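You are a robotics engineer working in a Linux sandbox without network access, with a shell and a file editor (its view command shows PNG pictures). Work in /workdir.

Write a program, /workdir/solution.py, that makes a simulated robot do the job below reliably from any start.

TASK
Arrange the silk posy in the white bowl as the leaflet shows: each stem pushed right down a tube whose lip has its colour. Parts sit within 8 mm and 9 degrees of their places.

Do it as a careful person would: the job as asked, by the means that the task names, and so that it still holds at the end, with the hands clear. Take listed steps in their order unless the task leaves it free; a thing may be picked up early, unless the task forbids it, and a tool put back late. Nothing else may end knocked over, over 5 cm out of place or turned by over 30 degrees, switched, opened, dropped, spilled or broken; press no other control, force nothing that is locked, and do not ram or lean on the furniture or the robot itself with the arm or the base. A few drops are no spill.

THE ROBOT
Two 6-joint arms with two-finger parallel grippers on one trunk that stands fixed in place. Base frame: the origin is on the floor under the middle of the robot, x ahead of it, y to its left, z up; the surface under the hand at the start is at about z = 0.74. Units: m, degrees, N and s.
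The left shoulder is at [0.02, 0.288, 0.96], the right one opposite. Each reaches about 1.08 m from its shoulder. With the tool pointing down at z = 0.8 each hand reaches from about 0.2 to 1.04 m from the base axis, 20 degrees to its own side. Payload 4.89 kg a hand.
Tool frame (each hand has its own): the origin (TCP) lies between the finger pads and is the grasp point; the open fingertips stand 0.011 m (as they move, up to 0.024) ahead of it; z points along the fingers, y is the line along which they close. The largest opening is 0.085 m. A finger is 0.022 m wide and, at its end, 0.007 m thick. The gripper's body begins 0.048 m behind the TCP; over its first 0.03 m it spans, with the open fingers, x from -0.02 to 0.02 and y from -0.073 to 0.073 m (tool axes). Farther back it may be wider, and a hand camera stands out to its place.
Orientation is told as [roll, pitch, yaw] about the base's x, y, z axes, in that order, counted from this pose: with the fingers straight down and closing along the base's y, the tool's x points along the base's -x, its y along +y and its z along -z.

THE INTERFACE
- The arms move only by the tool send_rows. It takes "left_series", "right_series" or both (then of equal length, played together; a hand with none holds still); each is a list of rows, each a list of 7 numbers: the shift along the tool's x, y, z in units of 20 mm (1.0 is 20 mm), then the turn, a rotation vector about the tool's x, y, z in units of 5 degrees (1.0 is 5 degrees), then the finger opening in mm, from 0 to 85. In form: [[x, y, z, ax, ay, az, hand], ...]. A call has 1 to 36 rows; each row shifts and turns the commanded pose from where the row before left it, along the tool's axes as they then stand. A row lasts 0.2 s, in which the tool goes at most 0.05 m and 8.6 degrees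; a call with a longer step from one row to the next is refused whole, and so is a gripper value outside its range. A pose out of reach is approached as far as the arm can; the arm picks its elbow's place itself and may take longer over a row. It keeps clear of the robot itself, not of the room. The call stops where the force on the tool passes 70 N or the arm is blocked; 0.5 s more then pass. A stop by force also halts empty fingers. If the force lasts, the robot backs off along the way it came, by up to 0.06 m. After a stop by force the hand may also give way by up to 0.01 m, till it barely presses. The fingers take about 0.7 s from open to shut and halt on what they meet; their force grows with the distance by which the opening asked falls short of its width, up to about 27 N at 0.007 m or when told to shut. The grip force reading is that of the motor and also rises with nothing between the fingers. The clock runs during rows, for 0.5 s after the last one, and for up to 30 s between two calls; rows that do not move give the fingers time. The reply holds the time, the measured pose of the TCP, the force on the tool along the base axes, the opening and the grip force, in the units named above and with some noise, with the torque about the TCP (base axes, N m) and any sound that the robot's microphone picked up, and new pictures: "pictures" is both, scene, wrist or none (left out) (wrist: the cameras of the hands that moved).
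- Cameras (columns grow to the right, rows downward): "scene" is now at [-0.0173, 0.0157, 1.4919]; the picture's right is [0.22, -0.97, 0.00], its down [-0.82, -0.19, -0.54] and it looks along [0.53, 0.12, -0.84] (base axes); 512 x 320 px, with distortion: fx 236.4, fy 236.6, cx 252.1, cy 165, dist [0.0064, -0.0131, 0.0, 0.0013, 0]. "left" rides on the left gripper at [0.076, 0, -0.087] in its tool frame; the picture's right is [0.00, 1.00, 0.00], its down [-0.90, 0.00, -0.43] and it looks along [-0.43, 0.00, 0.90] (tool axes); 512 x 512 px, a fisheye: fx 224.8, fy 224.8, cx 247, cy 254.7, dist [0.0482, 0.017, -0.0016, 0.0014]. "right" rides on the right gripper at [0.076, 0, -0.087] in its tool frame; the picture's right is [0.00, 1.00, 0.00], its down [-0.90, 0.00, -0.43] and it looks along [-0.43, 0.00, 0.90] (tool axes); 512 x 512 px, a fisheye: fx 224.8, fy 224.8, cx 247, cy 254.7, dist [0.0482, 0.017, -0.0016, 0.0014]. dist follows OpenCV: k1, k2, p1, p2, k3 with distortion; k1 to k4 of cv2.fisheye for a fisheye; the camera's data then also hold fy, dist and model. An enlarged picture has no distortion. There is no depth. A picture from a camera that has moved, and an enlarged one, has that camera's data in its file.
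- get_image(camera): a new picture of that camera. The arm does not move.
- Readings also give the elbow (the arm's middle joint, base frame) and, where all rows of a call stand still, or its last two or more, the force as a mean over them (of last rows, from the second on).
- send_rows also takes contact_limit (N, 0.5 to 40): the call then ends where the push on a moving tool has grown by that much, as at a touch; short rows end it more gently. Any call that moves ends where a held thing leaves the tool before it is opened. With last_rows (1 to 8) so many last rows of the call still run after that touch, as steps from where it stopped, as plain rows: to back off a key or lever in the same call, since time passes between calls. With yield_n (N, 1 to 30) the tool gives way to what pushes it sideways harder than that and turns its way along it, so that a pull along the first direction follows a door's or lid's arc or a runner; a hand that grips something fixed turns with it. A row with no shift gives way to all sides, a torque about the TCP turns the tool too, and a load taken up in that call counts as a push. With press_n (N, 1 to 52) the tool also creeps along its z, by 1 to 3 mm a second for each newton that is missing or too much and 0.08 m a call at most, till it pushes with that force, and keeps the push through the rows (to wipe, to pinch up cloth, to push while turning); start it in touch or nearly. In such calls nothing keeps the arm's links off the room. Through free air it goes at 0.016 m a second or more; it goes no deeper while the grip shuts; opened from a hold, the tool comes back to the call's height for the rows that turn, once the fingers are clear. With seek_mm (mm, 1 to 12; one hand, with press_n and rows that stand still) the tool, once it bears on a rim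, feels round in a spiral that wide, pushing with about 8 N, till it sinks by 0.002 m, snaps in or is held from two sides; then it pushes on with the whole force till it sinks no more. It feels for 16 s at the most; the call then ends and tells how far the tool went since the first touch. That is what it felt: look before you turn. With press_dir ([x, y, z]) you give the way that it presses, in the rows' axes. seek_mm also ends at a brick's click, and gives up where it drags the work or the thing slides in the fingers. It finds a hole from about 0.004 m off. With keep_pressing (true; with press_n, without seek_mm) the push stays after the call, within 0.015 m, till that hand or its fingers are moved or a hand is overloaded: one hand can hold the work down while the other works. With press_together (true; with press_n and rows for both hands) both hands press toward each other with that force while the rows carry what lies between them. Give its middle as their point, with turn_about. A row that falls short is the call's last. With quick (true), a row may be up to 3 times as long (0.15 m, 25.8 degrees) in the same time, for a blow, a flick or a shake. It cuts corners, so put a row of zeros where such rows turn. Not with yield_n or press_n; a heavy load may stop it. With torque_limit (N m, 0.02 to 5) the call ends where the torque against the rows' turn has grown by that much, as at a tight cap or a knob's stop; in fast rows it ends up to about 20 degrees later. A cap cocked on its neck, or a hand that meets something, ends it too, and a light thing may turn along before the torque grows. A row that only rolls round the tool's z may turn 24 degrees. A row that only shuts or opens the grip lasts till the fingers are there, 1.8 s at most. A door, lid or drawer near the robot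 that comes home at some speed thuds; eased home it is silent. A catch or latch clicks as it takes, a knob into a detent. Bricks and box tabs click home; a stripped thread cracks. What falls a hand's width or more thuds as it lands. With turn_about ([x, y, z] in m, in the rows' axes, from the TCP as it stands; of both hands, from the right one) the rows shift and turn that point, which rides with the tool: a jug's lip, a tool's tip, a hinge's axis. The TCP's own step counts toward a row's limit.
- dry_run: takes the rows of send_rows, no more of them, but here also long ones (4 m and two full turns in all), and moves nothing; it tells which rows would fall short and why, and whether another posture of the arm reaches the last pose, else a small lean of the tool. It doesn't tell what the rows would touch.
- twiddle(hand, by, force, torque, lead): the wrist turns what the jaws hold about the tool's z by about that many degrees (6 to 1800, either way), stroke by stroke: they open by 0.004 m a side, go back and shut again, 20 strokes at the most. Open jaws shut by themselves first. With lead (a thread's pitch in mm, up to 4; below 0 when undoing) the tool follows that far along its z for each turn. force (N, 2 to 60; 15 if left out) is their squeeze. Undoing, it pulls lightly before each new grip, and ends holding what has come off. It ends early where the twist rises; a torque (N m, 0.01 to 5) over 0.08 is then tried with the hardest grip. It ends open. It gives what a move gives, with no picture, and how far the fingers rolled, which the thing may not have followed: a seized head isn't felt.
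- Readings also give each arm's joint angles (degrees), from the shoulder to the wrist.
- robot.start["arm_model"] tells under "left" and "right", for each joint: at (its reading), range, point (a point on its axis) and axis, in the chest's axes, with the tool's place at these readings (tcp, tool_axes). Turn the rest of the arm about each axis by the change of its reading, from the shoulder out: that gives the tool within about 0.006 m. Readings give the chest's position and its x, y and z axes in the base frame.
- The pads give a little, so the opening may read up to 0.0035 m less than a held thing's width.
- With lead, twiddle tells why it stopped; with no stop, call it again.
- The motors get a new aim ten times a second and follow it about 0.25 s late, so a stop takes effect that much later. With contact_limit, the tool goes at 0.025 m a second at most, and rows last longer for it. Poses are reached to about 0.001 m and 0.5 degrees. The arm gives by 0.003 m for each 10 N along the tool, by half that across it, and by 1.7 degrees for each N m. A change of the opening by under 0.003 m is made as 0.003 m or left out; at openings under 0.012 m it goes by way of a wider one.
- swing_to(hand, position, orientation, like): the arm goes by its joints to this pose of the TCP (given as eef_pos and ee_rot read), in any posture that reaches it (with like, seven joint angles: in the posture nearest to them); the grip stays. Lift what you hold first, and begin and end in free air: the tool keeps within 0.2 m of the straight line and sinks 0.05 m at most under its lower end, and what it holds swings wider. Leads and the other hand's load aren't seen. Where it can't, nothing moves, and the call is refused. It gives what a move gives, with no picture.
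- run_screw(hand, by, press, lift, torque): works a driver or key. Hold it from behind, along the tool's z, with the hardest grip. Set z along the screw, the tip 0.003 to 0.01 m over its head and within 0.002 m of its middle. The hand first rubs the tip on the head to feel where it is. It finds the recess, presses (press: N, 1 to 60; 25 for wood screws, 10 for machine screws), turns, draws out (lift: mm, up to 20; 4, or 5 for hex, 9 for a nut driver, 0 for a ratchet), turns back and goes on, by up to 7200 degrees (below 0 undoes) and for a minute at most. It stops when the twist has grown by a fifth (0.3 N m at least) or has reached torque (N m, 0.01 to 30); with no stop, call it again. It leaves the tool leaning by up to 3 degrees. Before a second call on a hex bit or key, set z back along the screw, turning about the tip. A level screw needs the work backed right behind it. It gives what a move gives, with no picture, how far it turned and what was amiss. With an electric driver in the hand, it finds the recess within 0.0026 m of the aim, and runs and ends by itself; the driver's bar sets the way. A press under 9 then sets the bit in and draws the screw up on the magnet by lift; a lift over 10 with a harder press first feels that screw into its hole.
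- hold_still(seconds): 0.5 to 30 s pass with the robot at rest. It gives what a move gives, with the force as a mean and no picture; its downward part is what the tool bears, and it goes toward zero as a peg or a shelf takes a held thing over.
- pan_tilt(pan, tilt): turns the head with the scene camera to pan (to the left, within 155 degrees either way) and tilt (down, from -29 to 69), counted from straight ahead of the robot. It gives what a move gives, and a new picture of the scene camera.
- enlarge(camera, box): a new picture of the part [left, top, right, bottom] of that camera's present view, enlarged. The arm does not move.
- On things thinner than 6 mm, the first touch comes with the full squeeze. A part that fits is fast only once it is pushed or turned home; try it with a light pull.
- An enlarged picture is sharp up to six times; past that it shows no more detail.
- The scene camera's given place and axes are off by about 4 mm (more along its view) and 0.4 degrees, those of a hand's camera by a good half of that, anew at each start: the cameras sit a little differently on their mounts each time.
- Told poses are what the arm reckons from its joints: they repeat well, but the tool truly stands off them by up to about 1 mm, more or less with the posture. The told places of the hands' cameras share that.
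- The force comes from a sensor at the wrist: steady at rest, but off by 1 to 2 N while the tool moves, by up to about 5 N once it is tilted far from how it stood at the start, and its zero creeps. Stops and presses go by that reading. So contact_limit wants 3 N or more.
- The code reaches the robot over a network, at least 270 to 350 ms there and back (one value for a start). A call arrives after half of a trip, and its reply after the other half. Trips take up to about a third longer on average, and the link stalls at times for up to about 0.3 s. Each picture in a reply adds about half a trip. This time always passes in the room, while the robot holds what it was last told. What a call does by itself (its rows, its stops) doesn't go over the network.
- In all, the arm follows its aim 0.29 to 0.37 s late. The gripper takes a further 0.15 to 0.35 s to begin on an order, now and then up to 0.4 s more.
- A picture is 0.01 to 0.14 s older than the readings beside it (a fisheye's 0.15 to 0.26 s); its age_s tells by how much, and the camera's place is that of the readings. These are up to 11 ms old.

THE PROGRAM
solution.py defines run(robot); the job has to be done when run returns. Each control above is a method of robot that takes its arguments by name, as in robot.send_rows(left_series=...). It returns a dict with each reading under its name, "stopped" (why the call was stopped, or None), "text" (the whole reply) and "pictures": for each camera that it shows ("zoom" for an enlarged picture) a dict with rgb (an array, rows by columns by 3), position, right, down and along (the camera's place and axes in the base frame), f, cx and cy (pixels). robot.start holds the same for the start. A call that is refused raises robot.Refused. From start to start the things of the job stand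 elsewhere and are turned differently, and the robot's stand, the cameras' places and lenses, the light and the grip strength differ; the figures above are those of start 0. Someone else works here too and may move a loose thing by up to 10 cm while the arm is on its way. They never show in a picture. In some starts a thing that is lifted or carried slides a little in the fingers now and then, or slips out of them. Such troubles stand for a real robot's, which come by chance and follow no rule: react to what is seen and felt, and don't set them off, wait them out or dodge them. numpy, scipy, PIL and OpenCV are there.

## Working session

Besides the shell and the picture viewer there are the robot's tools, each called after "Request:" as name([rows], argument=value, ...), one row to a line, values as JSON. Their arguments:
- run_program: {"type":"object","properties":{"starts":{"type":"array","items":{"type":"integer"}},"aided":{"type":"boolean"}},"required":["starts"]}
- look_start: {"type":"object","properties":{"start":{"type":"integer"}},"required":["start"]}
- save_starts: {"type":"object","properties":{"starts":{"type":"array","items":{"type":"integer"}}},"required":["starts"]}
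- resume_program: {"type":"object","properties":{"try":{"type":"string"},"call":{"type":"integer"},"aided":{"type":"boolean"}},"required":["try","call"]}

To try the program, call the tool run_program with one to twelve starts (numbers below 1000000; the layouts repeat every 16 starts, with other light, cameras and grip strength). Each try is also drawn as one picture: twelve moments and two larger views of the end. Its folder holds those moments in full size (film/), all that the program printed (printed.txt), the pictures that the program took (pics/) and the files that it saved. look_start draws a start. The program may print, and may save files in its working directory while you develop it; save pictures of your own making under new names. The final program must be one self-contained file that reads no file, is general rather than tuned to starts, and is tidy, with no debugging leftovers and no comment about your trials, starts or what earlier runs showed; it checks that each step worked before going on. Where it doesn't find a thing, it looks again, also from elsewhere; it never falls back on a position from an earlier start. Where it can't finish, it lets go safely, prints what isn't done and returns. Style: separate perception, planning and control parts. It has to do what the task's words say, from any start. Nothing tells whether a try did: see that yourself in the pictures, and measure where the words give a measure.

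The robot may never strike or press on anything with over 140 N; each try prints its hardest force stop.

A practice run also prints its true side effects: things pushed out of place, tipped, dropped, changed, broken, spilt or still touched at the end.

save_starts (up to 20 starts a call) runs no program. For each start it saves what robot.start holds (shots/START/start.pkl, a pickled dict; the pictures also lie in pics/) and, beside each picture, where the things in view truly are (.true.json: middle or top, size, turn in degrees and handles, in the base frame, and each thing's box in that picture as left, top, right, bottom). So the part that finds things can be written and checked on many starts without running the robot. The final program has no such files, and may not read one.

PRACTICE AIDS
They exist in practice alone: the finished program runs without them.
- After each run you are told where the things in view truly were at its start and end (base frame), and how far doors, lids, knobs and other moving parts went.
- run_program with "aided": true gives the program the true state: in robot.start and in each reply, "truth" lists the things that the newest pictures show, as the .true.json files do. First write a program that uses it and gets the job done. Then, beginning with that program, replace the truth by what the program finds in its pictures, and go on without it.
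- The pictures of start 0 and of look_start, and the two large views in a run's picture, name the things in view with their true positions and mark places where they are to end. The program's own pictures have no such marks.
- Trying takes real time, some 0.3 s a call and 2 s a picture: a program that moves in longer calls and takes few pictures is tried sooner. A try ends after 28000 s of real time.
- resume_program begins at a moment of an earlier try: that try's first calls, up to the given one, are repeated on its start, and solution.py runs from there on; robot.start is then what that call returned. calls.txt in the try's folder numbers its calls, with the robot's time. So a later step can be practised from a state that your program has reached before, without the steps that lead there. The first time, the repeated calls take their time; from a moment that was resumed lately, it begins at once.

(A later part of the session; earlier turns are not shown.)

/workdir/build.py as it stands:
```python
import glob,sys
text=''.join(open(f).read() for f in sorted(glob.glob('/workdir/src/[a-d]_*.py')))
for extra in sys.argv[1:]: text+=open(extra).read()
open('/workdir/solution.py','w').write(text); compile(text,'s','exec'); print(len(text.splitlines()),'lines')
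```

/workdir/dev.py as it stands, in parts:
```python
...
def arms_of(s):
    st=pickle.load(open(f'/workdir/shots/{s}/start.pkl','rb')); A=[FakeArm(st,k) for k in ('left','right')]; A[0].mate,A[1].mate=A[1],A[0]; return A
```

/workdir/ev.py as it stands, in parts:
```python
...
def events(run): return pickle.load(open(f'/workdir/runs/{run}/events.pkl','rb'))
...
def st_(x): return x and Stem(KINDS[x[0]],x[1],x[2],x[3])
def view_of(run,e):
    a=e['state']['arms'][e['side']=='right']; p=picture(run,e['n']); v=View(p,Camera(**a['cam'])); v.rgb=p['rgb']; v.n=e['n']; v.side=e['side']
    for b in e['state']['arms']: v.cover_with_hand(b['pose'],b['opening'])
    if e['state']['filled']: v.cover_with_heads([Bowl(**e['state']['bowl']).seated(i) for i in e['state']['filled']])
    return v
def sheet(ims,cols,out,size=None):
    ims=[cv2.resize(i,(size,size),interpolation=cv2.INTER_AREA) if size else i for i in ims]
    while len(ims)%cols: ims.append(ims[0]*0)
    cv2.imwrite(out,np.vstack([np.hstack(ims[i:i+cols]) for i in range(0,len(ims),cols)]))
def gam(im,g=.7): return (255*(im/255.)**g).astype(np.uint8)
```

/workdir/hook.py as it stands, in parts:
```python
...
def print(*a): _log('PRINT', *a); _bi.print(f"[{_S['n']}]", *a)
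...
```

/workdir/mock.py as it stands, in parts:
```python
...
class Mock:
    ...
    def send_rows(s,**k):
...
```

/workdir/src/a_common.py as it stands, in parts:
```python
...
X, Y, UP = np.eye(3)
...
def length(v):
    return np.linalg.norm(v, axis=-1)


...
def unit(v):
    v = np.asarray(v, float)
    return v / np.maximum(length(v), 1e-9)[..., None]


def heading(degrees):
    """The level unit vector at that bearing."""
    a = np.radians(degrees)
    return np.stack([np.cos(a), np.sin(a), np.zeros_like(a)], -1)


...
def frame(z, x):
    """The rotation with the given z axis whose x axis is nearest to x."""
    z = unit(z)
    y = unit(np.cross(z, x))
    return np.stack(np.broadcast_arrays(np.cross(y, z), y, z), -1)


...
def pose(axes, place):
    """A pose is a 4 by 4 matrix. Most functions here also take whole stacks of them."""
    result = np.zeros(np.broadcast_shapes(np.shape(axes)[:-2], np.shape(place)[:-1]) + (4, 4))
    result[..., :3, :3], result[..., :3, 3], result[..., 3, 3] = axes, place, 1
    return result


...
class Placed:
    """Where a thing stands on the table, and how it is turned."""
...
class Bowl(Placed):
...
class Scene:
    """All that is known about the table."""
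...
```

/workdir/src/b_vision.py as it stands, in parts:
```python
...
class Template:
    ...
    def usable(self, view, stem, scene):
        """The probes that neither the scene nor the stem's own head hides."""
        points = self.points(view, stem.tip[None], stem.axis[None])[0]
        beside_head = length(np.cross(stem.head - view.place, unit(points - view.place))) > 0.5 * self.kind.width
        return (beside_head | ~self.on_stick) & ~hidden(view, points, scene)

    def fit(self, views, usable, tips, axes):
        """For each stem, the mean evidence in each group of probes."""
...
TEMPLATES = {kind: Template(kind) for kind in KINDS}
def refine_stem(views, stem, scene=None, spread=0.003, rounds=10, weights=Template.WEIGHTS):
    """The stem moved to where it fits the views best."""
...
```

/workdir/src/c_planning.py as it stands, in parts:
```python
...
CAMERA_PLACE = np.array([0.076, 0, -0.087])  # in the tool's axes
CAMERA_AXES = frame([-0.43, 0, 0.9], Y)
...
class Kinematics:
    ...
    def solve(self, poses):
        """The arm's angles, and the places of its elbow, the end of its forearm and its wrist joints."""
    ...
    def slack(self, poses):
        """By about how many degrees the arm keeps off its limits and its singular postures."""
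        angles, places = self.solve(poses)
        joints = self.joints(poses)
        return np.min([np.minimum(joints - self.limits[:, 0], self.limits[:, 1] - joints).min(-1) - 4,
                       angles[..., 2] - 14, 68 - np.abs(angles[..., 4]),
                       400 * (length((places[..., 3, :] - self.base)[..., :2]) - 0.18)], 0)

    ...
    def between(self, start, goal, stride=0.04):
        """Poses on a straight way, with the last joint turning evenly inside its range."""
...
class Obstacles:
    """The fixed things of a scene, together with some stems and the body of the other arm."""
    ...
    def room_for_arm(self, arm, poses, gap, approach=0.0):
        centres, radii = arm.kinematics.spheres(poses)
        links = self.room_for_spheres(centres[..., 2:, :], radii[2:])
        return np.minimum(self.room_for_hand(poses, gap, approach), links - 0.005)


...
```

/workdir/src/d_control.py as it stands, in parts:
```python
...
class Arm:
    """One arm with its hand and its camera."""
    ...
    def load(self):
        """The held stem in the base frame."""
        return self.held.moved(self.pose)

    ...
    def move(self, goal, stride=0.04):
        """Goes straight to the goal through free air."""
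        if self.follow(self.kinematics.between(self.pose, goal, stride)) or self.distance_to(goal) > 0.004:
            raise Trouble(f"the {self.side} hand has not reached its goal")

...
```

View /workdir/v/a.png

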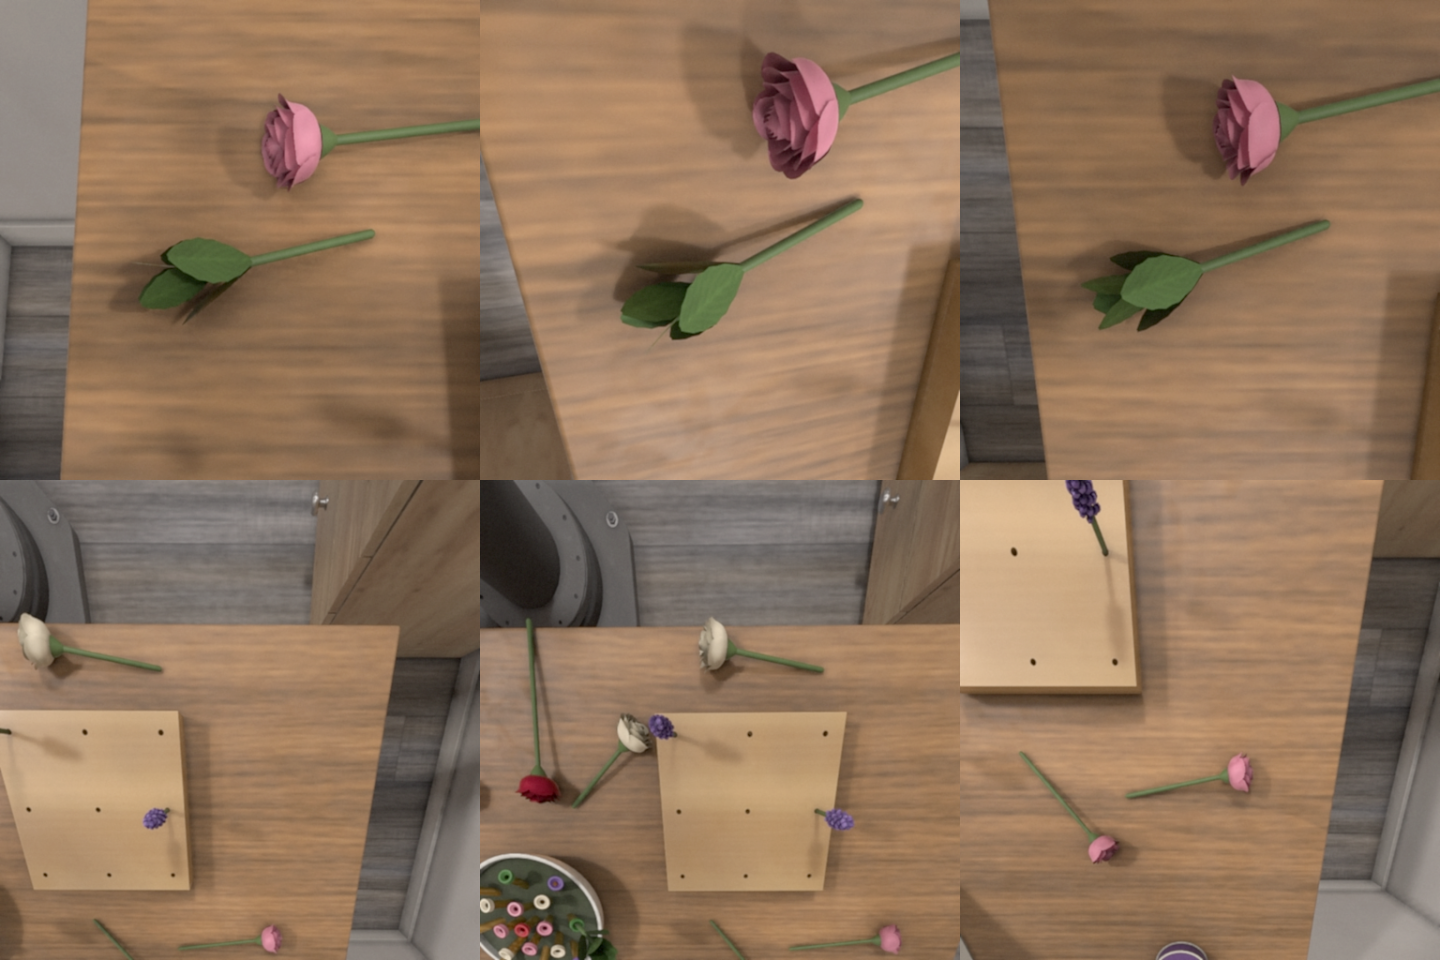

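```bash
cd /workdir && cp solution.py /tmp/dev_solution.py && cat > solution.py <<'E'
def run(robot):
    r=robot.get_image(camera='left')
    print(r['t'], r['left_eef_pos'], [(t['name'],t['centre']) for t in r.get('truth',[]) if 'leaf s' in t['name']])
    robot.hold_still(seconds=1)
    r=robot.get_image(camera='left')
    print(r['t'], [(t['name'],t['centre']) for t in r.get('truth',[]) if 'leaf s' in t['name']])
E
```

```text
(no output)
```

Request:
resume_program(try="012_start15", call=81, aided=true)

```text
start 15: the program crashed; ended at 176 s after 1 calls; force stops 0; side effects: ps leaf2 on the floor; picture: runs/013_start15/film.png
truly, at the start (base frame, m): posy bowl middle [0.584, 0.216, 0.779], turned 3.0 degrees; leaf sprig middle [0.667, 0.356, 0.75], turned 80.0 degrees; leaf sprig middle [0.325, 0.135, 0.751], turned 73.0 degrees; leaf sprig middle [0.565, 0.676, 0.75], turned -167.0 degrees; leaf sprig middle [0.531, 0.012, 0.75], turned 122.0 degrees; lavender stem middle [0.391, 0.394, 0.808], turned -90.0 degrees; lavender stem middle [0.392, -0.195, 0.808], turned 0.0 degrees; lavender stem middle [0.463, 0.544, 0.808], turned 90.0 degrees; lavender stem middle [0.462, -0.047, 0.808], turned 180.0 degrees; cream rose middle [0.326, 0.481, 0.752], turned -8.0 degrees; cream rose middle [0.626, 0.022, 0.751], turned -165.0 degrees; cream rose middle [0.421, 0.315, 0.752], turned -139.0 degrees; cream rose middle [0.335, -0.079, 0.752], turned -156.0 degrees; pink rose middle [0.664, 0.468, 0.752], turned 127.0 degrees; pink rose middle [0.41, 0.098, 0.752], turned 148.0 degrees; pink rose middle [0.634, 0.605, 0.752], turned -167.0 degrees
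truly, at the end (base frame, m): posy bowl middle [0.584, 0.216, 0.779], turned 3.0 degrees; leaf sprig middle [0.577, 0.298, 0.836], turned 161.0 degrees; leaf sprig middle [0.325, 0.135, 0.751], turned 73.0 degrees; leaf sprig middle [0.531, 0.012, 0.75], turned 122.0 degrees; lavender stem middle [0.391, 0.394, 0.808], turned -90.0 degrees; lavender stem middle [0.392, -0.195, 0.808], turned 0.0 degrees; lavender stem middle [0.463, 0.544, 0.808], turned 90.0 degrees; lavender stem middle [0.462, -0.047, 0.808], turned 180.0 degrees; cream rose middle [0.326, 0.481, 0.752], turned -8.0 degrees; cream rose middle [0.626, 0.022, 0.751], turned -165.0 degrees; cream rose middle [0.421, 0.315, 0.752], turned -139.0 degrees; cream rose middle [0.335, -0.079, 0.752], turned -156.0 degrees; pink rose middle [0.662, 0.47, 0.751], turned 127.0 degrees; pink rose middle [0.41, 0.098, 0.752], turned 148.0 degrees; pink rose middle [0.637, 0.605, 0.751], turned -167.0 degrees; pink rose middle [0.638, -0.149, 0.751], turned 11.0 degrees
Traceback (most recent call last):
  File "solution.py", line 3, in run
    print(r['t'], r['left_eef_pos'], [(t['name'],t['centre']) for t in r.get('truth',[]) if 'leaf s' in t['name']])
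          ~^^^^^
KeyError: 't'
```

```bash
cd /workdir && export OMP_NUM_THREADS=1 && cat runs/013_start15/pics/*left.json | head -c 1500; echo; ls runs/013_start15/pics | tail -4; python3 - <<'E'
from ev import *
run='012_start15'
E=events(run)
e=[e for e in E if e['tag']=='look' and e['n']==80][0]
print(e['state']['arms'][0]['pose'].round(4).tolist())
E
```

```text
{"position": [0.5779, 0.6435, 0.9421], "right": [-0.9466, -0.3224, -0.0013], "down": [-0.3186, 0.9347, 0.1574], "along": [-0.0495, 0.1494, -0.9875], "f": 224.8, "cx": 247.0, "cy": 254.7, "fy": 224.8, "dist": [0.0482, 0.017, -0.0016, 0.0014], "model": "fisheye", "age_s": 0.234}
106_left.json
106_left.png
[[0.9923, -0.0037, 0.1236, 0.5017], [-0.0035, -1.0, -0.0022, 0.6802], [0.1236, 0.0017, -0.9923, 0.888], [0.0, 0.0, 0.0, 1.0]]
```

```bash
cd /workdir && export OMP_NUM_THREADS=1 && python3 - <<'E'
from ev import *
d=json.load(open('runs/013_start15/pics/106_left.json'))
C=np.array([d['right'],d['down'],d['along']]).T
R=C@CAMERA_AXES.T; p=np.array(d['position'])-R@CAMERA_PLACE
goal=pose(frame(R[:,2],R[:,0]),p); print(goal.round(3))
E=events('012_start15')
e=[e for e in E if e['tag']=='look' and e['n']==80][0]
A=arms_of(15); a=A[0]; a.pose=e['state']['arms'][0]['pose']; a.gap=.02
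s=e['state']; sc=Scene(Bowl(**s['bowl']),Placed(**s['leaflet']),[Placed(**b) for b in s['blocks']],[st_(x) for x in s['loose']],s['filled'])
P=a.kinematics.between(a.pose,goal); print(len(P)); print(Obstacles(sc,sc.loose,solid=False).room_for_arm(a,P,.085).round(3))
st=np.linalg.inv(P[:-1])@P[1:]
rows=np.hstack([st[:, :3, 3] / 0.02, Rotation.from_matrix(st[:, :3, :3]).as_rotvec(degrees=True) / 5])
rows=[[*map(lambda x:round(float(x),4),r),20.0] for r in rows]
open('solution.py','w').write(f'''
rows={rows}
def run(robot):
    for i in range(0,len(rows),2):
        q=robot.send_rows(left_series=rows[i:i+2],pictures='wrist')
        print(i,q['left_eef_pos'],q['left_contact_force'],[t['centre'] for t in q.get('truth',[]) if 'leaf s' in t['name'] and t['centre'][1]>.5])
''')
E
```

```text
[[ 0.309 -0.947  0.093  0.562]
 [-0.908 -0.322 -0.268  0.689]
 [ 0.284 -0.001 -0.959  0.837]
 [ 0.     0.     0.     1.   ]]
11
[0.127 0.124 0.115 0.104 0.093 0.083 0.073 0.063 0.054 0.046 0.039]
```

Request:
resume_program(try="012_start15", call=80, aided=true)

```text
start 15: the program ran to its end; ended at 180 s after 5 calls; force stops 0; side effects: ps leaf2 on the floor; picture: runs/014_start15/film.png
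truly, at the start (base frame, m): posy bowl middle [0.584, 0.216, 0.779], turned 3.0 degrees; leaf sprig middle [0.667, 0.356, 0.75], turned 80.0 degrees; leaf sprig middle [0.325, 0.135, 0.751], turned 73.0 degrees; leaf sprig middle [0.565, 0.676, 0.75], turned -167.0 degrees; leaf sprig middle [0.531, 0.012, 0.75], turned 122.0 degrees; lavender stem middle [0.391, 0.394, 0.808], turned -90.0 degrees; lavender stem middle [0.392, -0.195, 0.808], turned 0.0 degrees; lavender stem middle [0.463, 0.544, 0.808], turned 90.0 degrees; lavender stem middle [0.462, -0.047, 0.808], turned 180.0 degrees; cream rose middle [0.326, 0.481, 0.752], turned -8.0 degrees; cream rose middle [0.626, 0.022, 0.751], turned -165.0 degrees; cream rose middle [0.421, 0.315, 0.752], turned -139.0 degrees; cream rose middle [0.335, -0.079, 0.752], turned -156.0 degrees; pink rose middle [0.664, 0.468, 0.752], turned 127.0 degrees; pink rose middle [0.41, 0.098, 0.752], turned 148.0 degrees; pink rose middle [0.634, 0.605, 0.752], turned -167.0 degrees
truly, at the end (base frame, m): posy bowl middle [0.584, 0.216, 0.779], turned 3.0 degrees; leaf sprig middle [0.577, 0.298, 0.836], turned 161.0 degrees; leaf sprig middle [0.325, 0.135, 0.751], turned 73.0 degrees; leaf sprig middle [0.423, 0.741, 0.01], turned 73.0 degrees; leaf sprig middle [0.531, 0.012, 0.75], turned 122.0 degrees; lavender stem middle [0.391, 0.394, 0.808], turned -90.0 degrees; lavender stem middle [0.392, -0.195, 0.808], turned 0.0 degrees; lavender stem middle [0.463, 0.544, 0.808], turned 90.0 degrees; lavender stem middle [0.462, -0.047, 0.808], turned 180.0 degrees; cream rose middle [0.326, 0.481, 0.752], turned -8.0 degrees; cream rose middle [0.626, 0.022, 0.751], turned -165.0 degrees; cream rose middle [0.421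, 0.315, 0.752], turned -139.0 degrees; cream rose middle [0.335, -0.079, 0.752], turned -156.0 degrees; pink rose middle [0.662, 0.47, 0.751], turned 127.0 degrees; pink rose middle [0.41, 0.098, 0.752], turned 148.0 degrees; pink rose middle [0.637, 0.605, 0.751], turned -167.0 degrees
0 [0.513, 0.6816, 0.8779] [-0.2, 0.0, -0.1] [[0.565, 0.676, 0.75]]
2 [0.5258, 0.6834, 0.868] [-0.5, 0.4, 0.3] [[0.565, 0.676, 0.75]]
4 [0.538, 0.6848, 0.8572] [0.0, 0.4, 0.3] [[0.506, 0.776, 0.746]]
6 [0.5499, 0.6868, 0.8471] [-0.4, -0.9, 0.3] [[0.423, 0.741, 0.01]]
8 [0.5627, 0.689, 0.8365] [0.0, -1.1, 0.6] [[0.423, 0.741, 0.01]]
```

```bash
cd /workdir && export OMP_NUM_THREADS=1 && ls runs/014_start15/pics | tail -12; python3 - <<'E'
from ev import *
fs=sorted(glob.glob('runs/014_start15/pics/*left.png'))[-5:]
sheet([gam(cv2.imread(f)) for f in fs[:4]],2,'v/a.png')
E
```

```text
103_zoom.json
103_zoom.png
104_left.json
104_left.png
105_left.json
105_left.png
107_left.json
107_left.png
108_left.json
108_left.png
109_left.json
109_left.png
```

View /workdir/v/a.png

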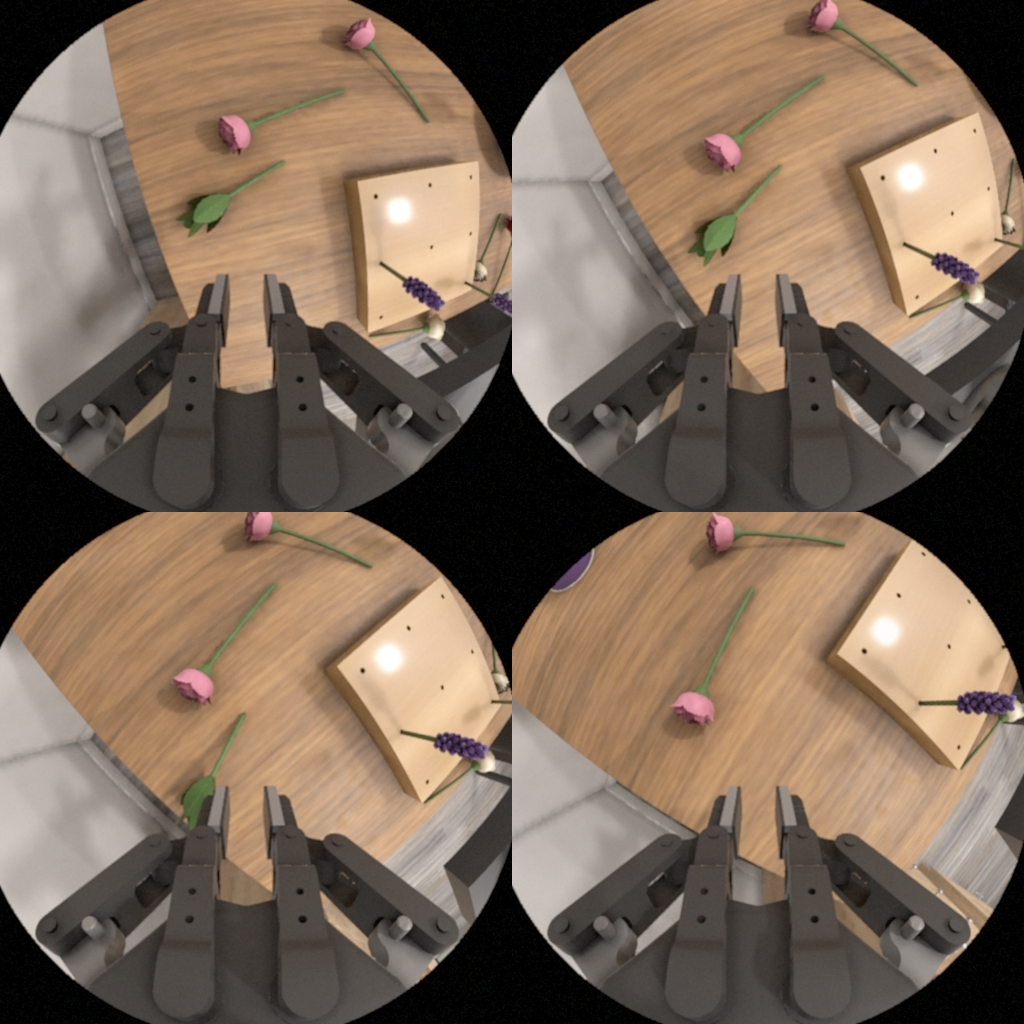

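```bash
cd /workdir && export OMP_NUM_THREADS=1 && cp /tmp/dev_solution.py solution.py && cat > t14.py <<'E'
from ev import *
out=[]
for s in (0,3,6,11,14,15):
    run=f'012_start{s}'; E=events(run); looks={e['n']:e for e in E if e['tag']=='look'}
    cachev={}
    for e in E:
        if e['tag']!='seated': continue
        V=[view_of(run,looks[n]) for n in e['views']]; st=st_(e['stem']); T=TEMPLATES[st.kind]
        def head(x): return T.fit(V,[T.usable(v,x,None) for v in V],x.tip[None],x.axis[None])[0]
        seen=refine_stem(V,st,None,.002,6)
        aside=np.mean([length(np.cross(seen.head-st.head,unit(st.head-v.place))) for v in V])
        f=head(st)
        print(s,e['n'],st.kind.name[:4],len(V),e['ok'],'raw',f.round(2),'ref %.2f aside %.1f'%(head(seen)[4],aside*1000),'usable',sum((T.usable(v,st,None)*T.member[:,4]).sum() for v in V))
E
python3 t14.py > o1.txt; awk '$5=="False"' o1.txt; wc -l o1.txt; python3 - <<'E'
import re
rows=[l for l in open('/workdir/o1.txt')]
for k in ('leaf','lave','crea','pink','red'):
    for n in '135':
        v=[float(re.search(r'\[(.*)\]',l).group(1).split()[4]) for l in rows if l.split()[2]==k and l.split()[3]==n]
        if v: print(k,n,len(v),sorted(v)[:8])
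E
```

```text
0 211 leaf 1 False raw [0.43 0.17 0.09 0.01 0.91 0.3 ] ref 0.89 aside 6.0 usable 15.0
0 217 leaf 3 False raw [0.62 0.47 0.23 0.3  0.83 0.01] ref 0.87 aside 5.6 usable 45.0
3 720 pink 1 False raw [0.46 0.34 0.22 0.14 0.91 0.11] ref 0.91 aside 6.4 usable 9.0
3 810 red  1 False raw [0.32 0.3  0.36 0.36 0.81 0.26] ref 0.91 aside 11.2 usable 9.0
3 827 leaf 5 False raw [0.53 0.35 0.37 0.2  0.72 0.04] ref 0.79 aside 10.2 usable 52.0
3 833 leaf 3 False raw [0.76 0.46 0.11 0.13 0.81 0.02] ref 0.81 aside 8.5 usable 34.0
3 833 leaf 5 False raw [0.5  0.39 0.03 0.01 0.78 0.01] ref 0.82 aside 7.3 usable 48.0
3 841 crea 5 False raw [0.16 0.1  0.11 0.06 0.77 0.13] ref 0.81 aside 7.4 usable 44.0
3 850 red  5 False raw [0.34 0.23 0.04 0.06 0.88 0.27] ref 0.97 aside 7.5 usable 45.0
6 753 red  1 False raw [0.37 0.37 0.33 0.37 0.91 0.18] ref 0.91 aside 7.2 usable 9.0
6 772 leaf 5 False raw [0.48 0.33 0.29 0.19 0.77 0.01] ref 0.82 aside 1.6 usable 55.0
6 778 leaf 3 False raw [0.71 0.47 0.1  0.13 0.77 0.02] ref 0.82 aside 8.6 usable 40.0
6 778 leaf 5 False raw [0.37 0.31 0.07 0.08 0.77 0.01] ref 0.81 aside 9.2 usable 52.0
6 784 leaf 3 False raw [0.68 0.48 0.22 0.19 0.82 0.02] ref 0.81 aside 9.1 usable 36.0
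6 784 leaf 5 False raw [0.4  0.33 0.04 0.02 0.82 0.01] ref 0.83 aside 7.5 usable 50.0
6 793 red  5 False raw [0.35 0.3  0.7  0.1  0.89 0.19] ref 0.97 aside 5.7 usable 45.0
11 344 crea 1 False raw [0.61 0.11 0.17 0.23 0.85 0.04] ref 0.83 aside 5.7 usable 9.0
14 678 pink 1 False raw [0.48 0.36 0.33 0.3  0.9  0.11] ref 0.91 aside 8.3 usable 9.0
14 725 pink 1 False raw [0.55 0.46 0.7  0.1  0.91 0.18] ref 0.91 aside 6.9 usable 9.0
14 864 leaf 5 False raw [0.53 0.39 0.33 0.37 0.81 0.02] ref 0.74 aside 11.1 usable 55.0
14 872 leaf 3 False raw [0.74 0.37 0.05 0.05 0.75 0.02] ref 0.77 aside 4.2 usable 43.0
14 872 leaf 5 False raw [0.46 0.38 0.21 0.29 0.84 0.01] ref 0.86 aside 8.5 usable 51.0
137 o1.txt
leaf 1 23 [0.73, 0.75, 0.85, 0.86, 0.87, 0.88, 0.89, 0.9]
leaf 3 8 [0.75, 0.77, 0.78, 0.81, 0.82, 0.82, 0.83, 0.83]
leaf 5 12 [0.72, 0.74, 0.76, 0.77, 0.77, 0.78, 0.79, 0.81]
lave 1 16 [0.66, 0.7, 0.76, 0.76, 0.76, 0.76, 0.76, 0.76]
lave 5 12 [0.68, 0.69, 0.69, 0.69, 0.7, 0.72, 0.75, 0.75]
crea 1 15 [0.77, 0.79, 0.81, 0.82, 0.83, 0.83, 0.84, 0.85]
crea 3 2 [0.81, 0.82]
crea 5 12 [0.75, 0.77, 0.8, 0.8, 0.81, 0.82, 0.84, 0.84]
pink 1 12 [0.82, 0.83, 0.86, 0.89, 0.9, 0.91, 0.91, 0.91]
pink 3 3 [0.93, 0.97, 0.97]
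pink 5 12 [0.86, 0.87, 0.88, 0.89, 0.9, 0.9, 0.9, 0.91]
red 1 3 [0.81, 0.91, 0.91]
red 3 4 [0.88, 0.9, 0.9, 0.91]
red 5 3 [0.88, 0.89, 0.89]
```

```bash
cd /workdir && export OMP_NUM_THREADS=1 && cat t11.py t12.py; grep -n -B3 -A3 "TEXT" runs/012_start11/dev.txt | cut -c1-260 | head -40; for s in 3 14; do grep -n -B6 -A1 "not reached" runs/012_start$s/dev.txt | cut -c1-200; done
```

```text
from dev import *
import re,collections
from scipy.spatial.transform import Slerp
def segs(k,P):
    ang,pl=k.solve(P); elbow,end,link,wrist=pl; side=unit(link-end); b=k.base   # side = inward
    return dict(shoulder=(b,b+side*.138),upper=(b+side*.138,elbow+side*.138),elbow=(elbow+side*.138,elbow),fore=(elbow,end),w1=(end,link),w2=(link,wrist),w3=(wrist,backed(P,.13)[:3,3]),hand=(backed(P,.13)[:3,3],backed(P,.03)[:3,3]))
def sd(a,b):
    t=np.linspace(0,1,25); return length(np.linspace(*a,25)[:,None]-np.linspace(*b,25)).min()
C=collections.Counter(); B=collections.defaultdict(list); OK=collections.defaultdict(list)
for s in (4,5):
    A={a.side:a for a in arms_of(s)}
    for side,pa,p0,pb,text in pickle.load(open(f'runs/011_start{s}/dry.pkl','rb')):
        a=A[side]; b=A['left' if side=='right' else 'right']
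        why=re.findall(r'row (\d): (.*?); short by ([\d.]+) m',text); C[tuple((w[0],w[1][:40]) for w in why)]+=1
        def pairs(P):
            sa,sb=segs(a.kinematics,pa),segs(b.kinematics,P); return {tuple(sorted((i,j))):sd(sa[i],sb[j]) for i in sa for j in sb} if 0 else {(i,j):sd(sa[i],sb[j]) for i in sa for j in sb}
        if not why:
            for k,v in pairs(pb).items(): OK[tuple(sorted(k))].append(v)
        elif len(why)==1 and why[0][0]=='2' and 'other arm' in why[0][1]:
            d=float(why[0][2]); t=max(0,1-d/length(pb[:3,3]-p0[:3,3])); P=pose(Slerp([0,1],Rotation.from_matrix([p0[:3,:3],pb[:3,:3]]))(t).as_matrix(),p0[:3,3]+t*(pb-p0)[:3,3])
            pr=pairs(P); RR=dict(shoulder=.06,upper=.055,elbow=.06,fore=.042,w1=.04,w2=.04,w3=.04,hand=.05); k=min(pr,key=lambda k:pr[k]-RR[k[0]]-RR[k[1]]); B[tuple(sorted(k))].append(pr[k])
print(C.most_common(12))
for k in sorted(OK):
    if B[k] or min(OK[k])<.2: print(k,'ok min',(np.sort(OK[k])[:3]*1000).round(),'hit n',len(B[k]),(np.percentile(B[k],[10,50,90,100])*1000).round() if B[k] else '')
from dev import *
import re
from scipy.spatial.transform import Slerp
hit=[];ok=[]
for s in (4,5):
    A={a.side:a for a in arms_of(s)}
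    for side,pa,p0,pb,text in pickle.load(open(f'runs/011_start{s}/dry.pkl','rb')):
        a=A[side]; b=A['left' if side=='right' else 'right']; a.pose=pa
        why=re.findall(r'row (\d): (.*?); short by ([\d.]+) m',text)
        if any(w[0]=='1' for w in why): continue
        P=b.kinematics.between(p0,pb,.03); r=Obstacles(Scene(),(),a,solid=False).room_for_arm(b,P,.085).min()
        if why and 'body' in why[0][1]: print('body',b.side,pb[:3,3].round(2),pb[:3,2].round(2),why[0][2],b.kinematics.joints(pb).round(),round(r,3)); continue
        (hit if why else ok).append(r)
print('hit',(np.sort(hit)[-12:]*1000).round()); print('ok',(np.percentile(ok,[1,5,10,25,50])*1000).round())
173-[ 390  918.3]   feel right True left 4.1 tip off 0.5 [0.9, 0.9, -0.5] 0.0392
174-[ 391  918.3]   shifted False truth-me [-0.6, -0.4, -0.2] along -0.3
175-[ 394  923.6]   inserted True 10
176:[ 396  935.9]    TEXT arm can: row 8 (row 8: the arm would meet the robot's body; short by 0.007 m and 1.0 degrees) right_eef_pos: [0.4219, -0.5, 1.0802] right_ee_rot: [0.1, 0.4, 0.1] right_contact_force: [0.8, 0.5, -0.5] right_moment: [-0.09
177-[ 396  935.9] PRINT Looking again: the left hand has not reached its goal.
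178-[ 421  973.8]   bowl ([0.1, -0.2], 0.1) [0, 2, 17, 13, 0, 0, 0, 1, 15, 14, 0, 0]
179-[ 421  973.8] STOCK [ 0.5025  0.1742 -0.1124] blocks 2 crea 0.78 crea 0.67 pink 0.69 pink 0.67 pink 0.65 pink 0.63 red  0.67
180:[ 423  990.0]    TEXT arm can: row 7 (row 7: the arm would meet the robot's body; short by 0.007 m and 1.0 degrees) right_eef_pos: [0.4202, -0.5003, 1.0803] right_ee_rot: [0.3, 0.3, 0.2] right_contact_force: [1.3, 0.5, 0.0] right_moment: [-0.
181-[ 423  990.0] PRINT Looking again: the left hand has not reached its goal.
182-[ 448 1027.5]   bowl ([0.1, -0.1], -0.2) [0, 3, 16, 13, 0, 0, 0, 1, 15, 14, 0, 0]
183-[ 448 1027.5] STOCK [ 0.5024  0.1741 -0.1104] blocks 2 crea 0.77 crea 0.68 pink 0.70 pink 0.68 pink 0.65 pink 0.64 red  0.68
184:[ 450 1043.5]    TEXT arm can: row 8 (row 8: the arm would meet the robot's body; short by 0.007 m and 1.0 degrees) right_eef_pos: [0.4196, -0.4993, 1.0806] right_ee_rot: [-0.1, 0.2, 0.1] right_contact_force: [0.7, 0.4, -0.2] right_moment: [-
185-[ 450 1043.5] PRINT Looking again: the left hand has not reached its goal.
186-[ 475 1081.3]   bowl ([0.2, -0.1], -0.1) [0, 3, 17, 13, 0, 0, 0, 1, 15, 14, 0, 0]
187-[ 475 1081.3] STOCK [ 0.5024  0.1742 -0.1159] blocks 2 crea 0.77 crea 0.68 pink 0.70 pink 0.68 pink 0.65 pink 0.63 red  0.68
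188:[ 477 1096.4]    TEXT arm can: row 7 (row 7: the arm would meet the robot's body; short by 0.007 m and 1.0 degrees) right_eef_pos: [0.4199, -0.4989, 1.0795] right_ee_rot: [0.2, 0.1, 0.0] right_contact_force: [0.5, 0.2, -0.6] right_moment: [-0
189-[ 477 1096.4] PRINT Looking again: the left hand has not reached its goal.
190-[ 502 1134.2]   bowl ([-0.1, -0.3], -0.1) [0, 2, 16, 13, 0, 0, 0, 1, 16, 14, 0, 0]
191-[ 502 1134.2] STOCK [ 0.5025  0.1742 -0.1104] blocks 2 crea 0.78 crea 0.68 pink 0.69 pink 0.67 pink 0.64 pink 0.64 red  0.68
--
210-[ 540 1229.2]   feel right True left 3.9 tip off 0.8 [0.6, 1.1, 0.4] 0.04
211-[ 541 1229.2]   shifted False truth-me [0.4, 0.1, 0.1] along -0.1
212-[ 544 1234.8]   inserted True 11
213:[ 546 1244.9]    TEXT arm can: row 7 (row 7: the arm would meet the robot's body; short by 0.006 m and 0.0 degrees) right_eef_pos: [0.4164, -0.5002, 1.0806] right_ee_rot: [0.0, -0.4, -0.2] right_contact_force: [-0.3, 0.4, -0.8] right_moment: 
214-[ 546 1244.9] PRINT Looking again: the left hand has not reached its goal.
215-[ 571 1282.6]   bowl ([0.2, -0.1], -0.0) [0, 3, 16, 13, 0, 0, 0, 1, 13, 14, 0, 0]
216-[ 571 1282.6] STOCK [ 0.5026  0.1742 -0.1982] blocks 2 crea 0.68 pink 0.69 pink 0.66 pink 0.66 pink 0.63 red  0.68
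217:[ 573 1297.1]    TEXT arm can: row 7 (row 7: the arm would meet the robot's body; short by 0.007 m and 1.0 degrees) right_eef_pos: [0.4189, -0.4984, 1.0811] right_ee_rot: [-0.1, 0.2, -0.1] right_contact_force: [-0.1, 0.1, -0.3] right_moment: 
218-[ 573 1297.1] PRINT Looking again: the left hand has not reached its goal.
219-[ 598 1335.4]   bowl ([0.1, -0.3], -0.1) [0, 3, 17, 13, 0, 0, 0, 1, 13, 14, 0, 0]
220-[ 598 1335.4] STOCK [ 0.5026  0.1742 -0.1135] blocks 2 crea 0.68 pink 0.69 pink 0.68 pink 0.64 pink 0.63 red  0.69
221:[ 600 1349.9]    TEXT arm can: row 8 (row 8: the arm would meet the robot's body; short by 0.007 m and 1.0 degrees) right_eef_pos: [0.4202, -0.4991, 1.0804] right_ee_rot: [0.0, 0.1, -0.1] right_contact_force: [0.4, 0.4, -0.6] right_moment: [-
222-[ 600 1349.9] PRINT Looking again: the left hand has not reached its goal.
223-[ 625 1387.5]   bowl ([0.1, -0.1], -0.2) [0, 3, 16, 13, 0, 0, 0, 1, 14, 14, 0, 0]
224-[ 625 1387.5] STOCK [ 0.5024  0.1743 -0.1522] blocks 2 crea 0.67 pink 0.69 pink 0.67 pink 0.66 pink 0.64 red  0.68
225:[ 627 1401.6]    TEXT arm can: row 7 (row 7: the arm would meet the robot's body; short by 0.007 m and 1.0 degrees) right_eef_pos: [0.4204, -0.4995, 1.0806] right_ee_rot: [-0.2, 0.0, 0.0] right_contact_force: [0.0, 0.1, -0.3] right_moment: [-
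226-[ 627 1401.6] PRINT Looking again: the left hand has not reached its goal.
227-[ 652 1439.4]   bowl ([0.1, -0.1], -0.2) [0, 3, 17, 13, 0, 0, 0, 1, 13, 14, 0, 0]
228-[ 652 1439.4] STOCK [ 0.5026  0.1741 -0.1739] blocks 2 crea 0.67 pink 0.69 pink 0.68 pink 0.65 pink 0.63 red  0.68
229:[ 654 1453.4]    TEXT arm can: row 7 (row 7: the arm would meet the robot's body; short by 0.006 m and 0.0 degrees) right_eef_pos: [0.4193, -0.4988, 1.0797] right_ee_rot: [0.2, -0.2, 0.1] right_contact_force: [0.8, 0.2, -0.5] right_moment: [-
143-[ 350  821.7] GRIP left lavender stem [0.463 0.494 0.843] pl 93.4 sl 38.0 side 0.0 at [1.0, 0.0, 11.2] score 0.54 gap 0.035 cost 1.4 tilt 37
144-[ 353  833.1]   feel left False left 0.9  [-0.1, 0.3, -0.6] 0.0348
145-[ 354  835.4]   got True 0.016
146-[ 355  838.1]   feel left False left 0.5 tip off 0.4 [-0.6, 0.5, -1.0] 0.016
147-[ 360  849.1]   held score 0.79 dtip [0.8, -0.9, 1.6] dhead [-0.1, -0.3, 0.9] truth-me [-0.1, 0.5, -0.2] along 0.2
148-[ 360  849.1]   hold left pl 92.3 sl 38.7 side -0.2 at [1.6, 0.6, 10.7] score 0.79 gap 0.016
149:[ 361  855.5] PRINT Looking again: the right hand has not reached its goal.
150-[ 361  855.5] PUT DOWN left
218-[ 497 1161.4]   inserted True 11
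219-[ 504 1179.7]   stem cream rose [0.499 0.164 0.764] score 0.83 dtip [-0.1, -0.2, -2.1] dhead [0.2, -0.2, -4.2] z [2.3, 19.8] truth-me [-1.4, 1.2, -1.2] along -1.8
220-[ 504 1179.7] GRIP left cream rose [0.5   0.164 0.76 ] pl 57.7 sl 106.0 side -0.0 at [2.3, 0.0, 19.9] score 0.70 gap 0.02 cost 2.2 tilt 25
221-[ 507 1190.1]   feel left False left 1.5  [-0.2, -0.4, 0.7] 0.0195
222-[ 508 1192.3]   got True 0.0045
223-[ 509 1195.2]   feel left False left 0.6 tip off 0.4 [-0.6, -0.6, 0.0] 0.0045
224:[ 512 1207.3] PRINT Looking again: the right hand has not reached its goal.
225-[ 512 1207.3] PUT DOWN left
--
228-[ 545 1272.0] STOCK [ 0.5603  0.0985 -0.3135] blocks 2 crea 0.74 pink 0.79 pink 0.66 pink 0.66 pink 0.65 red  0.76
229-[ 552 1293.1]   stem cream rose [0.351 0.08  0.768] score 0.92 dtip [-0.4, -2.6, 0.1] dhead [-0.9, -0.9, -8.3] z [2.4, 19.3] truth-me [-0.4, 1.3, -0.9] along 1.1
230-[ 552 1293.1] GRIP left cream rose [0.35  0.079 0.759] pl 60.6 sl 82.0 side 0.0 at [-0.6, 0.0, 15.9] score 0.74 gap 0.02 cost 0.4 tilt 1
231-[ 555 1305.7]   feel left False left 0.6  [-0.4, -0.5, -0.3] 0.02
232-[ 556 1307.9]   got True 0.0045
233-[ 557 1310.7]   feel left False left 0.3 tip off 0.2 [-0.5, -0.4, -0.6] 0.0045
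234:[ 562 1327.7] PRINT Looking again: the right hand has not reached its goal.
235-[ 562 1327.7] PUT DOWN left
```

```bash
cd /workdir && export OMP_NUM_THREADS=1 && cat > exp5.py <<'E'

def run(robot):
    import pickle, time
    L,R=Arm(robot,'left'),Arm(robot,'right'); L.mate,R.mate=R,L
    L.move(L.rest); R.move(R.rest); out=[]; rng=np.random.default_rng(int(abs(robot.start['left_eef_pos'][0])*1e4)); t0=time.time()
    while len(out)<900 and time.time()-t0<420:
        a=(L,R)[rng.integers(2)]; sg=1 if a is L else -1
        p=np.array([rng.uniform(.2,.42),sg*rng.uniform(-.15,.75),rng.uniform(.76,1.15)])
        z=unit(heading(rng.uniform(0,360))*np.tan(np.radians(rng.uniform(0,50)))-UP); P=pose(frame(z,heading(rng.uniform(0,360))),p)
        if a.kinematics.slack(P)<0 or a.kinematics.solve(P)[0][2]<105: continue
        ps=a.kinematics.between(a.pose,P,.03)
        if len(ps)>36 or a.kinematics.slack(ps).min()<0: continue
        st=np.linalg.inv(ps[:-1])@ps[1:]
        rows=np.hstack([st[:,:3,3]/.02,Rotation.from_matrix(st[:,:3,:3]).as_rotvec(degrees=True)/5])
        r=robot.dry_run(**{a.side+'_series':[[*map(float,x),85.] for x in rows]})
        out.append((a.side,ps,r['text'][:600]))
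    pickle.dump(out,open('dry.pkl','wb')); print(len(out))
E
python3 build.py exp5.py
```

```text
1726 lines
```

Request:
run_program(starts=[4,11], aided=true)

```text
start 4: the program ran to its end; ended at 348 s after 902 calls; force stops 0; side effects: none; picture: runs/015_start4/film.png
truly, at the start (base frame, m): posy bowl middle [0.596, 0.117, 0.779], turned -132.0 degrees; leaf sprig middle [0.376, 0.441, 0.75], turned -11.0 degrees; leaf sprig middle [0.517, -0.327, 0.75], turned 73.0 degrees; leaf sprig middle [0.382, 0.332, 0.75], turned -13.0 degrees; leaf sprig middle [0.381, 0.071, 0.75], turned 77.0 degrees; lavender stem middle [0.441, 0.344, 0.808], turned -90.0 degrees; lavender stem middle [0.442, -0.245, 0.808], turned 0.0 degrees; lavender stem middle [0.513, 0.494, 0.808], turned 90.0 degrees; lavender stem middle [0.512, -0.097, 0.808], turned 180.0 degrees; cream rose middle [0.398, 0.173, 0.751], turned 82.0 degrees; cream rose middle [0.423, -0.012, 0.751], turned 2.0 degrees; cream rose middle [0.629, 0.301, 0.752], turned 88.0 degrees; cream rose middle [0.392, -0.285, 0.752], turned -178.0 degrees; pink rose middle [0.624, 0.542, 0.751], turned 33.0 degrees; pink rose middle [0.372, -0.103, 0.752], turned 1.0 degrees; pink rose middle [0.532, 0.592, 0.752], turned -128.0 degrees
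truly, at the end (base frame, m): posy bowl middle [0.596, 0.117, 0.779], turned -132.0 degrees; leaf sprig middle [0.376, 0.441, 0.75], turned -11.0 degrees; leaf sprig middle [0.517, -0.327, 0.75], turned 73.0 degrees; leaf sprig middle [0.382, 0.332, 0.75], turned -13.0 degrees; leaf sprig middle [0.381, 0.071, 0.75], turned 77.0 degrees; lavender stem middle [0.441, 0.344, 0.808], turned -90.0 degrees; lavender stem middle [0.442, -0.245, 0.808], turned 0.0 degrees; lavender stem middle [0.513, 0.494, 0.808], turned 90.0 degrees; lavender stem middle [0.512, -0.097, 0.808], turned 180.0 degrees; cream rose middle [0.398, 0.173, 0.751], turned 82.0 degrees; cream rose middle [0.423, -0.012, 0.751], turned 2.0 degrees; cream rose middle [0.629, 0.301, 0.752], turned 88.0 degrees; cream rose middle [0.392, -0.285, 0.752], turned -178.0 degrees; pink rose middle [0.624, 0.542, 0.751], turned 33.0 degrees; pink rose middle [0.372, -0.103, 0.752], turned 1.0 degrees; pink rose middle [0.532, 0.592, 0.752], turned -128.0 degrees
900

start 11: the program ran to its end; ended at 362 s after 902 calls; force stops 0; side effects: none; picture: runs/015_start11/film.png
truly, at the start (base frame, m): posy bowl middle [0.503, 0.174, 0.779], turned -90.0 degrees; leaf sprig middle [0.619, 0.611, 0.75], turned -15.0 degrees; leaf sprig middle [0.601, 0.059, 0.75], turned -43.0 degrees; leaf sprig middle [0.604, 0.328, 0.75], turned -26.0 degrees; leaf sprig middle [0.391, -0.285, 0.75], turned -98.0 degrees; lavender stem middle [0.391, 0.394, 0.808], turned -90.0 degrees; lavender stem middle [0.392, -0.195, 0.808], turned 0.0 degrees; lavender stem middle [0.463, 0.544, 0.808], turned 90.0 degrees; lavender stem middle [0.462, -0.047, 0.808], turned 180.0 degrees; cream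 rose middle [0.606, 0.374, 0.751], turned 162.0 degrees; cream rose middle [0.378, 0.1, 0.751], turned 14.0 degrees; cream rose middle [0.339, 0.423, 0.752], turned -14.0 degrees; cream rose middle [0.33, -0.069, 0.752], turned 7.0 degrees; pink rose middle [0.466, 0.309, 0.752], turned 73.0 degrees; pink rose middle [0.488, 0.044, 0.751], turned 88.0 degrees; pink rose middle [0.479, 0.672, 0.751], turned 155.0 degrees
truly, at the end (base frame, m): posy bowl middle [0.503, 0.174, 0.779], turned -90.0 degrees; leaf sprig middle [0.619, 0.611, 0.75], turned -15.0 degrees; leaf sprig middle [0.601, 0.059, 0.75], turned -43.0 degrees; leaf sprig middle [0.604, 0.328, 0.75], turned -26.0 degrees; leaf sprig middle [0.391, -0.285, 0.75], turned -98.0 degrees; lavender stem middle [0.391, 0.394, 0.808], turned -90.0 degrees; lavender stem middle [0.392, -0.195, 0.808], turned 0.0 degrees; lavender stem middle [0.463, 0.544, 0.808], turned 90.0 degrees; lavender stem middle [0.462, -0.047, 0.808], turned 180.0 degrees; cream rose middle [0.606, 0.374, 0.751], turned 162.0 degrees; cream rose middle [0.378, 0.1, 0.751], turned 14.0 degrees; cream rose middle [0.339, 0.423, 0.752], turned -14.0 degrees; cream rose middle [0.33, -0.069, 0.752], turned 7.0 degrees; pink rose middle [0.466, 0.309, 0.752], turned 73.0 degrees; pink rose middle [0.488, 0.044, 0.751], turned 88.0 degrees; pink rose middle [0.479, 0.672, 0.751], turned 155.0 degrees
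900
```

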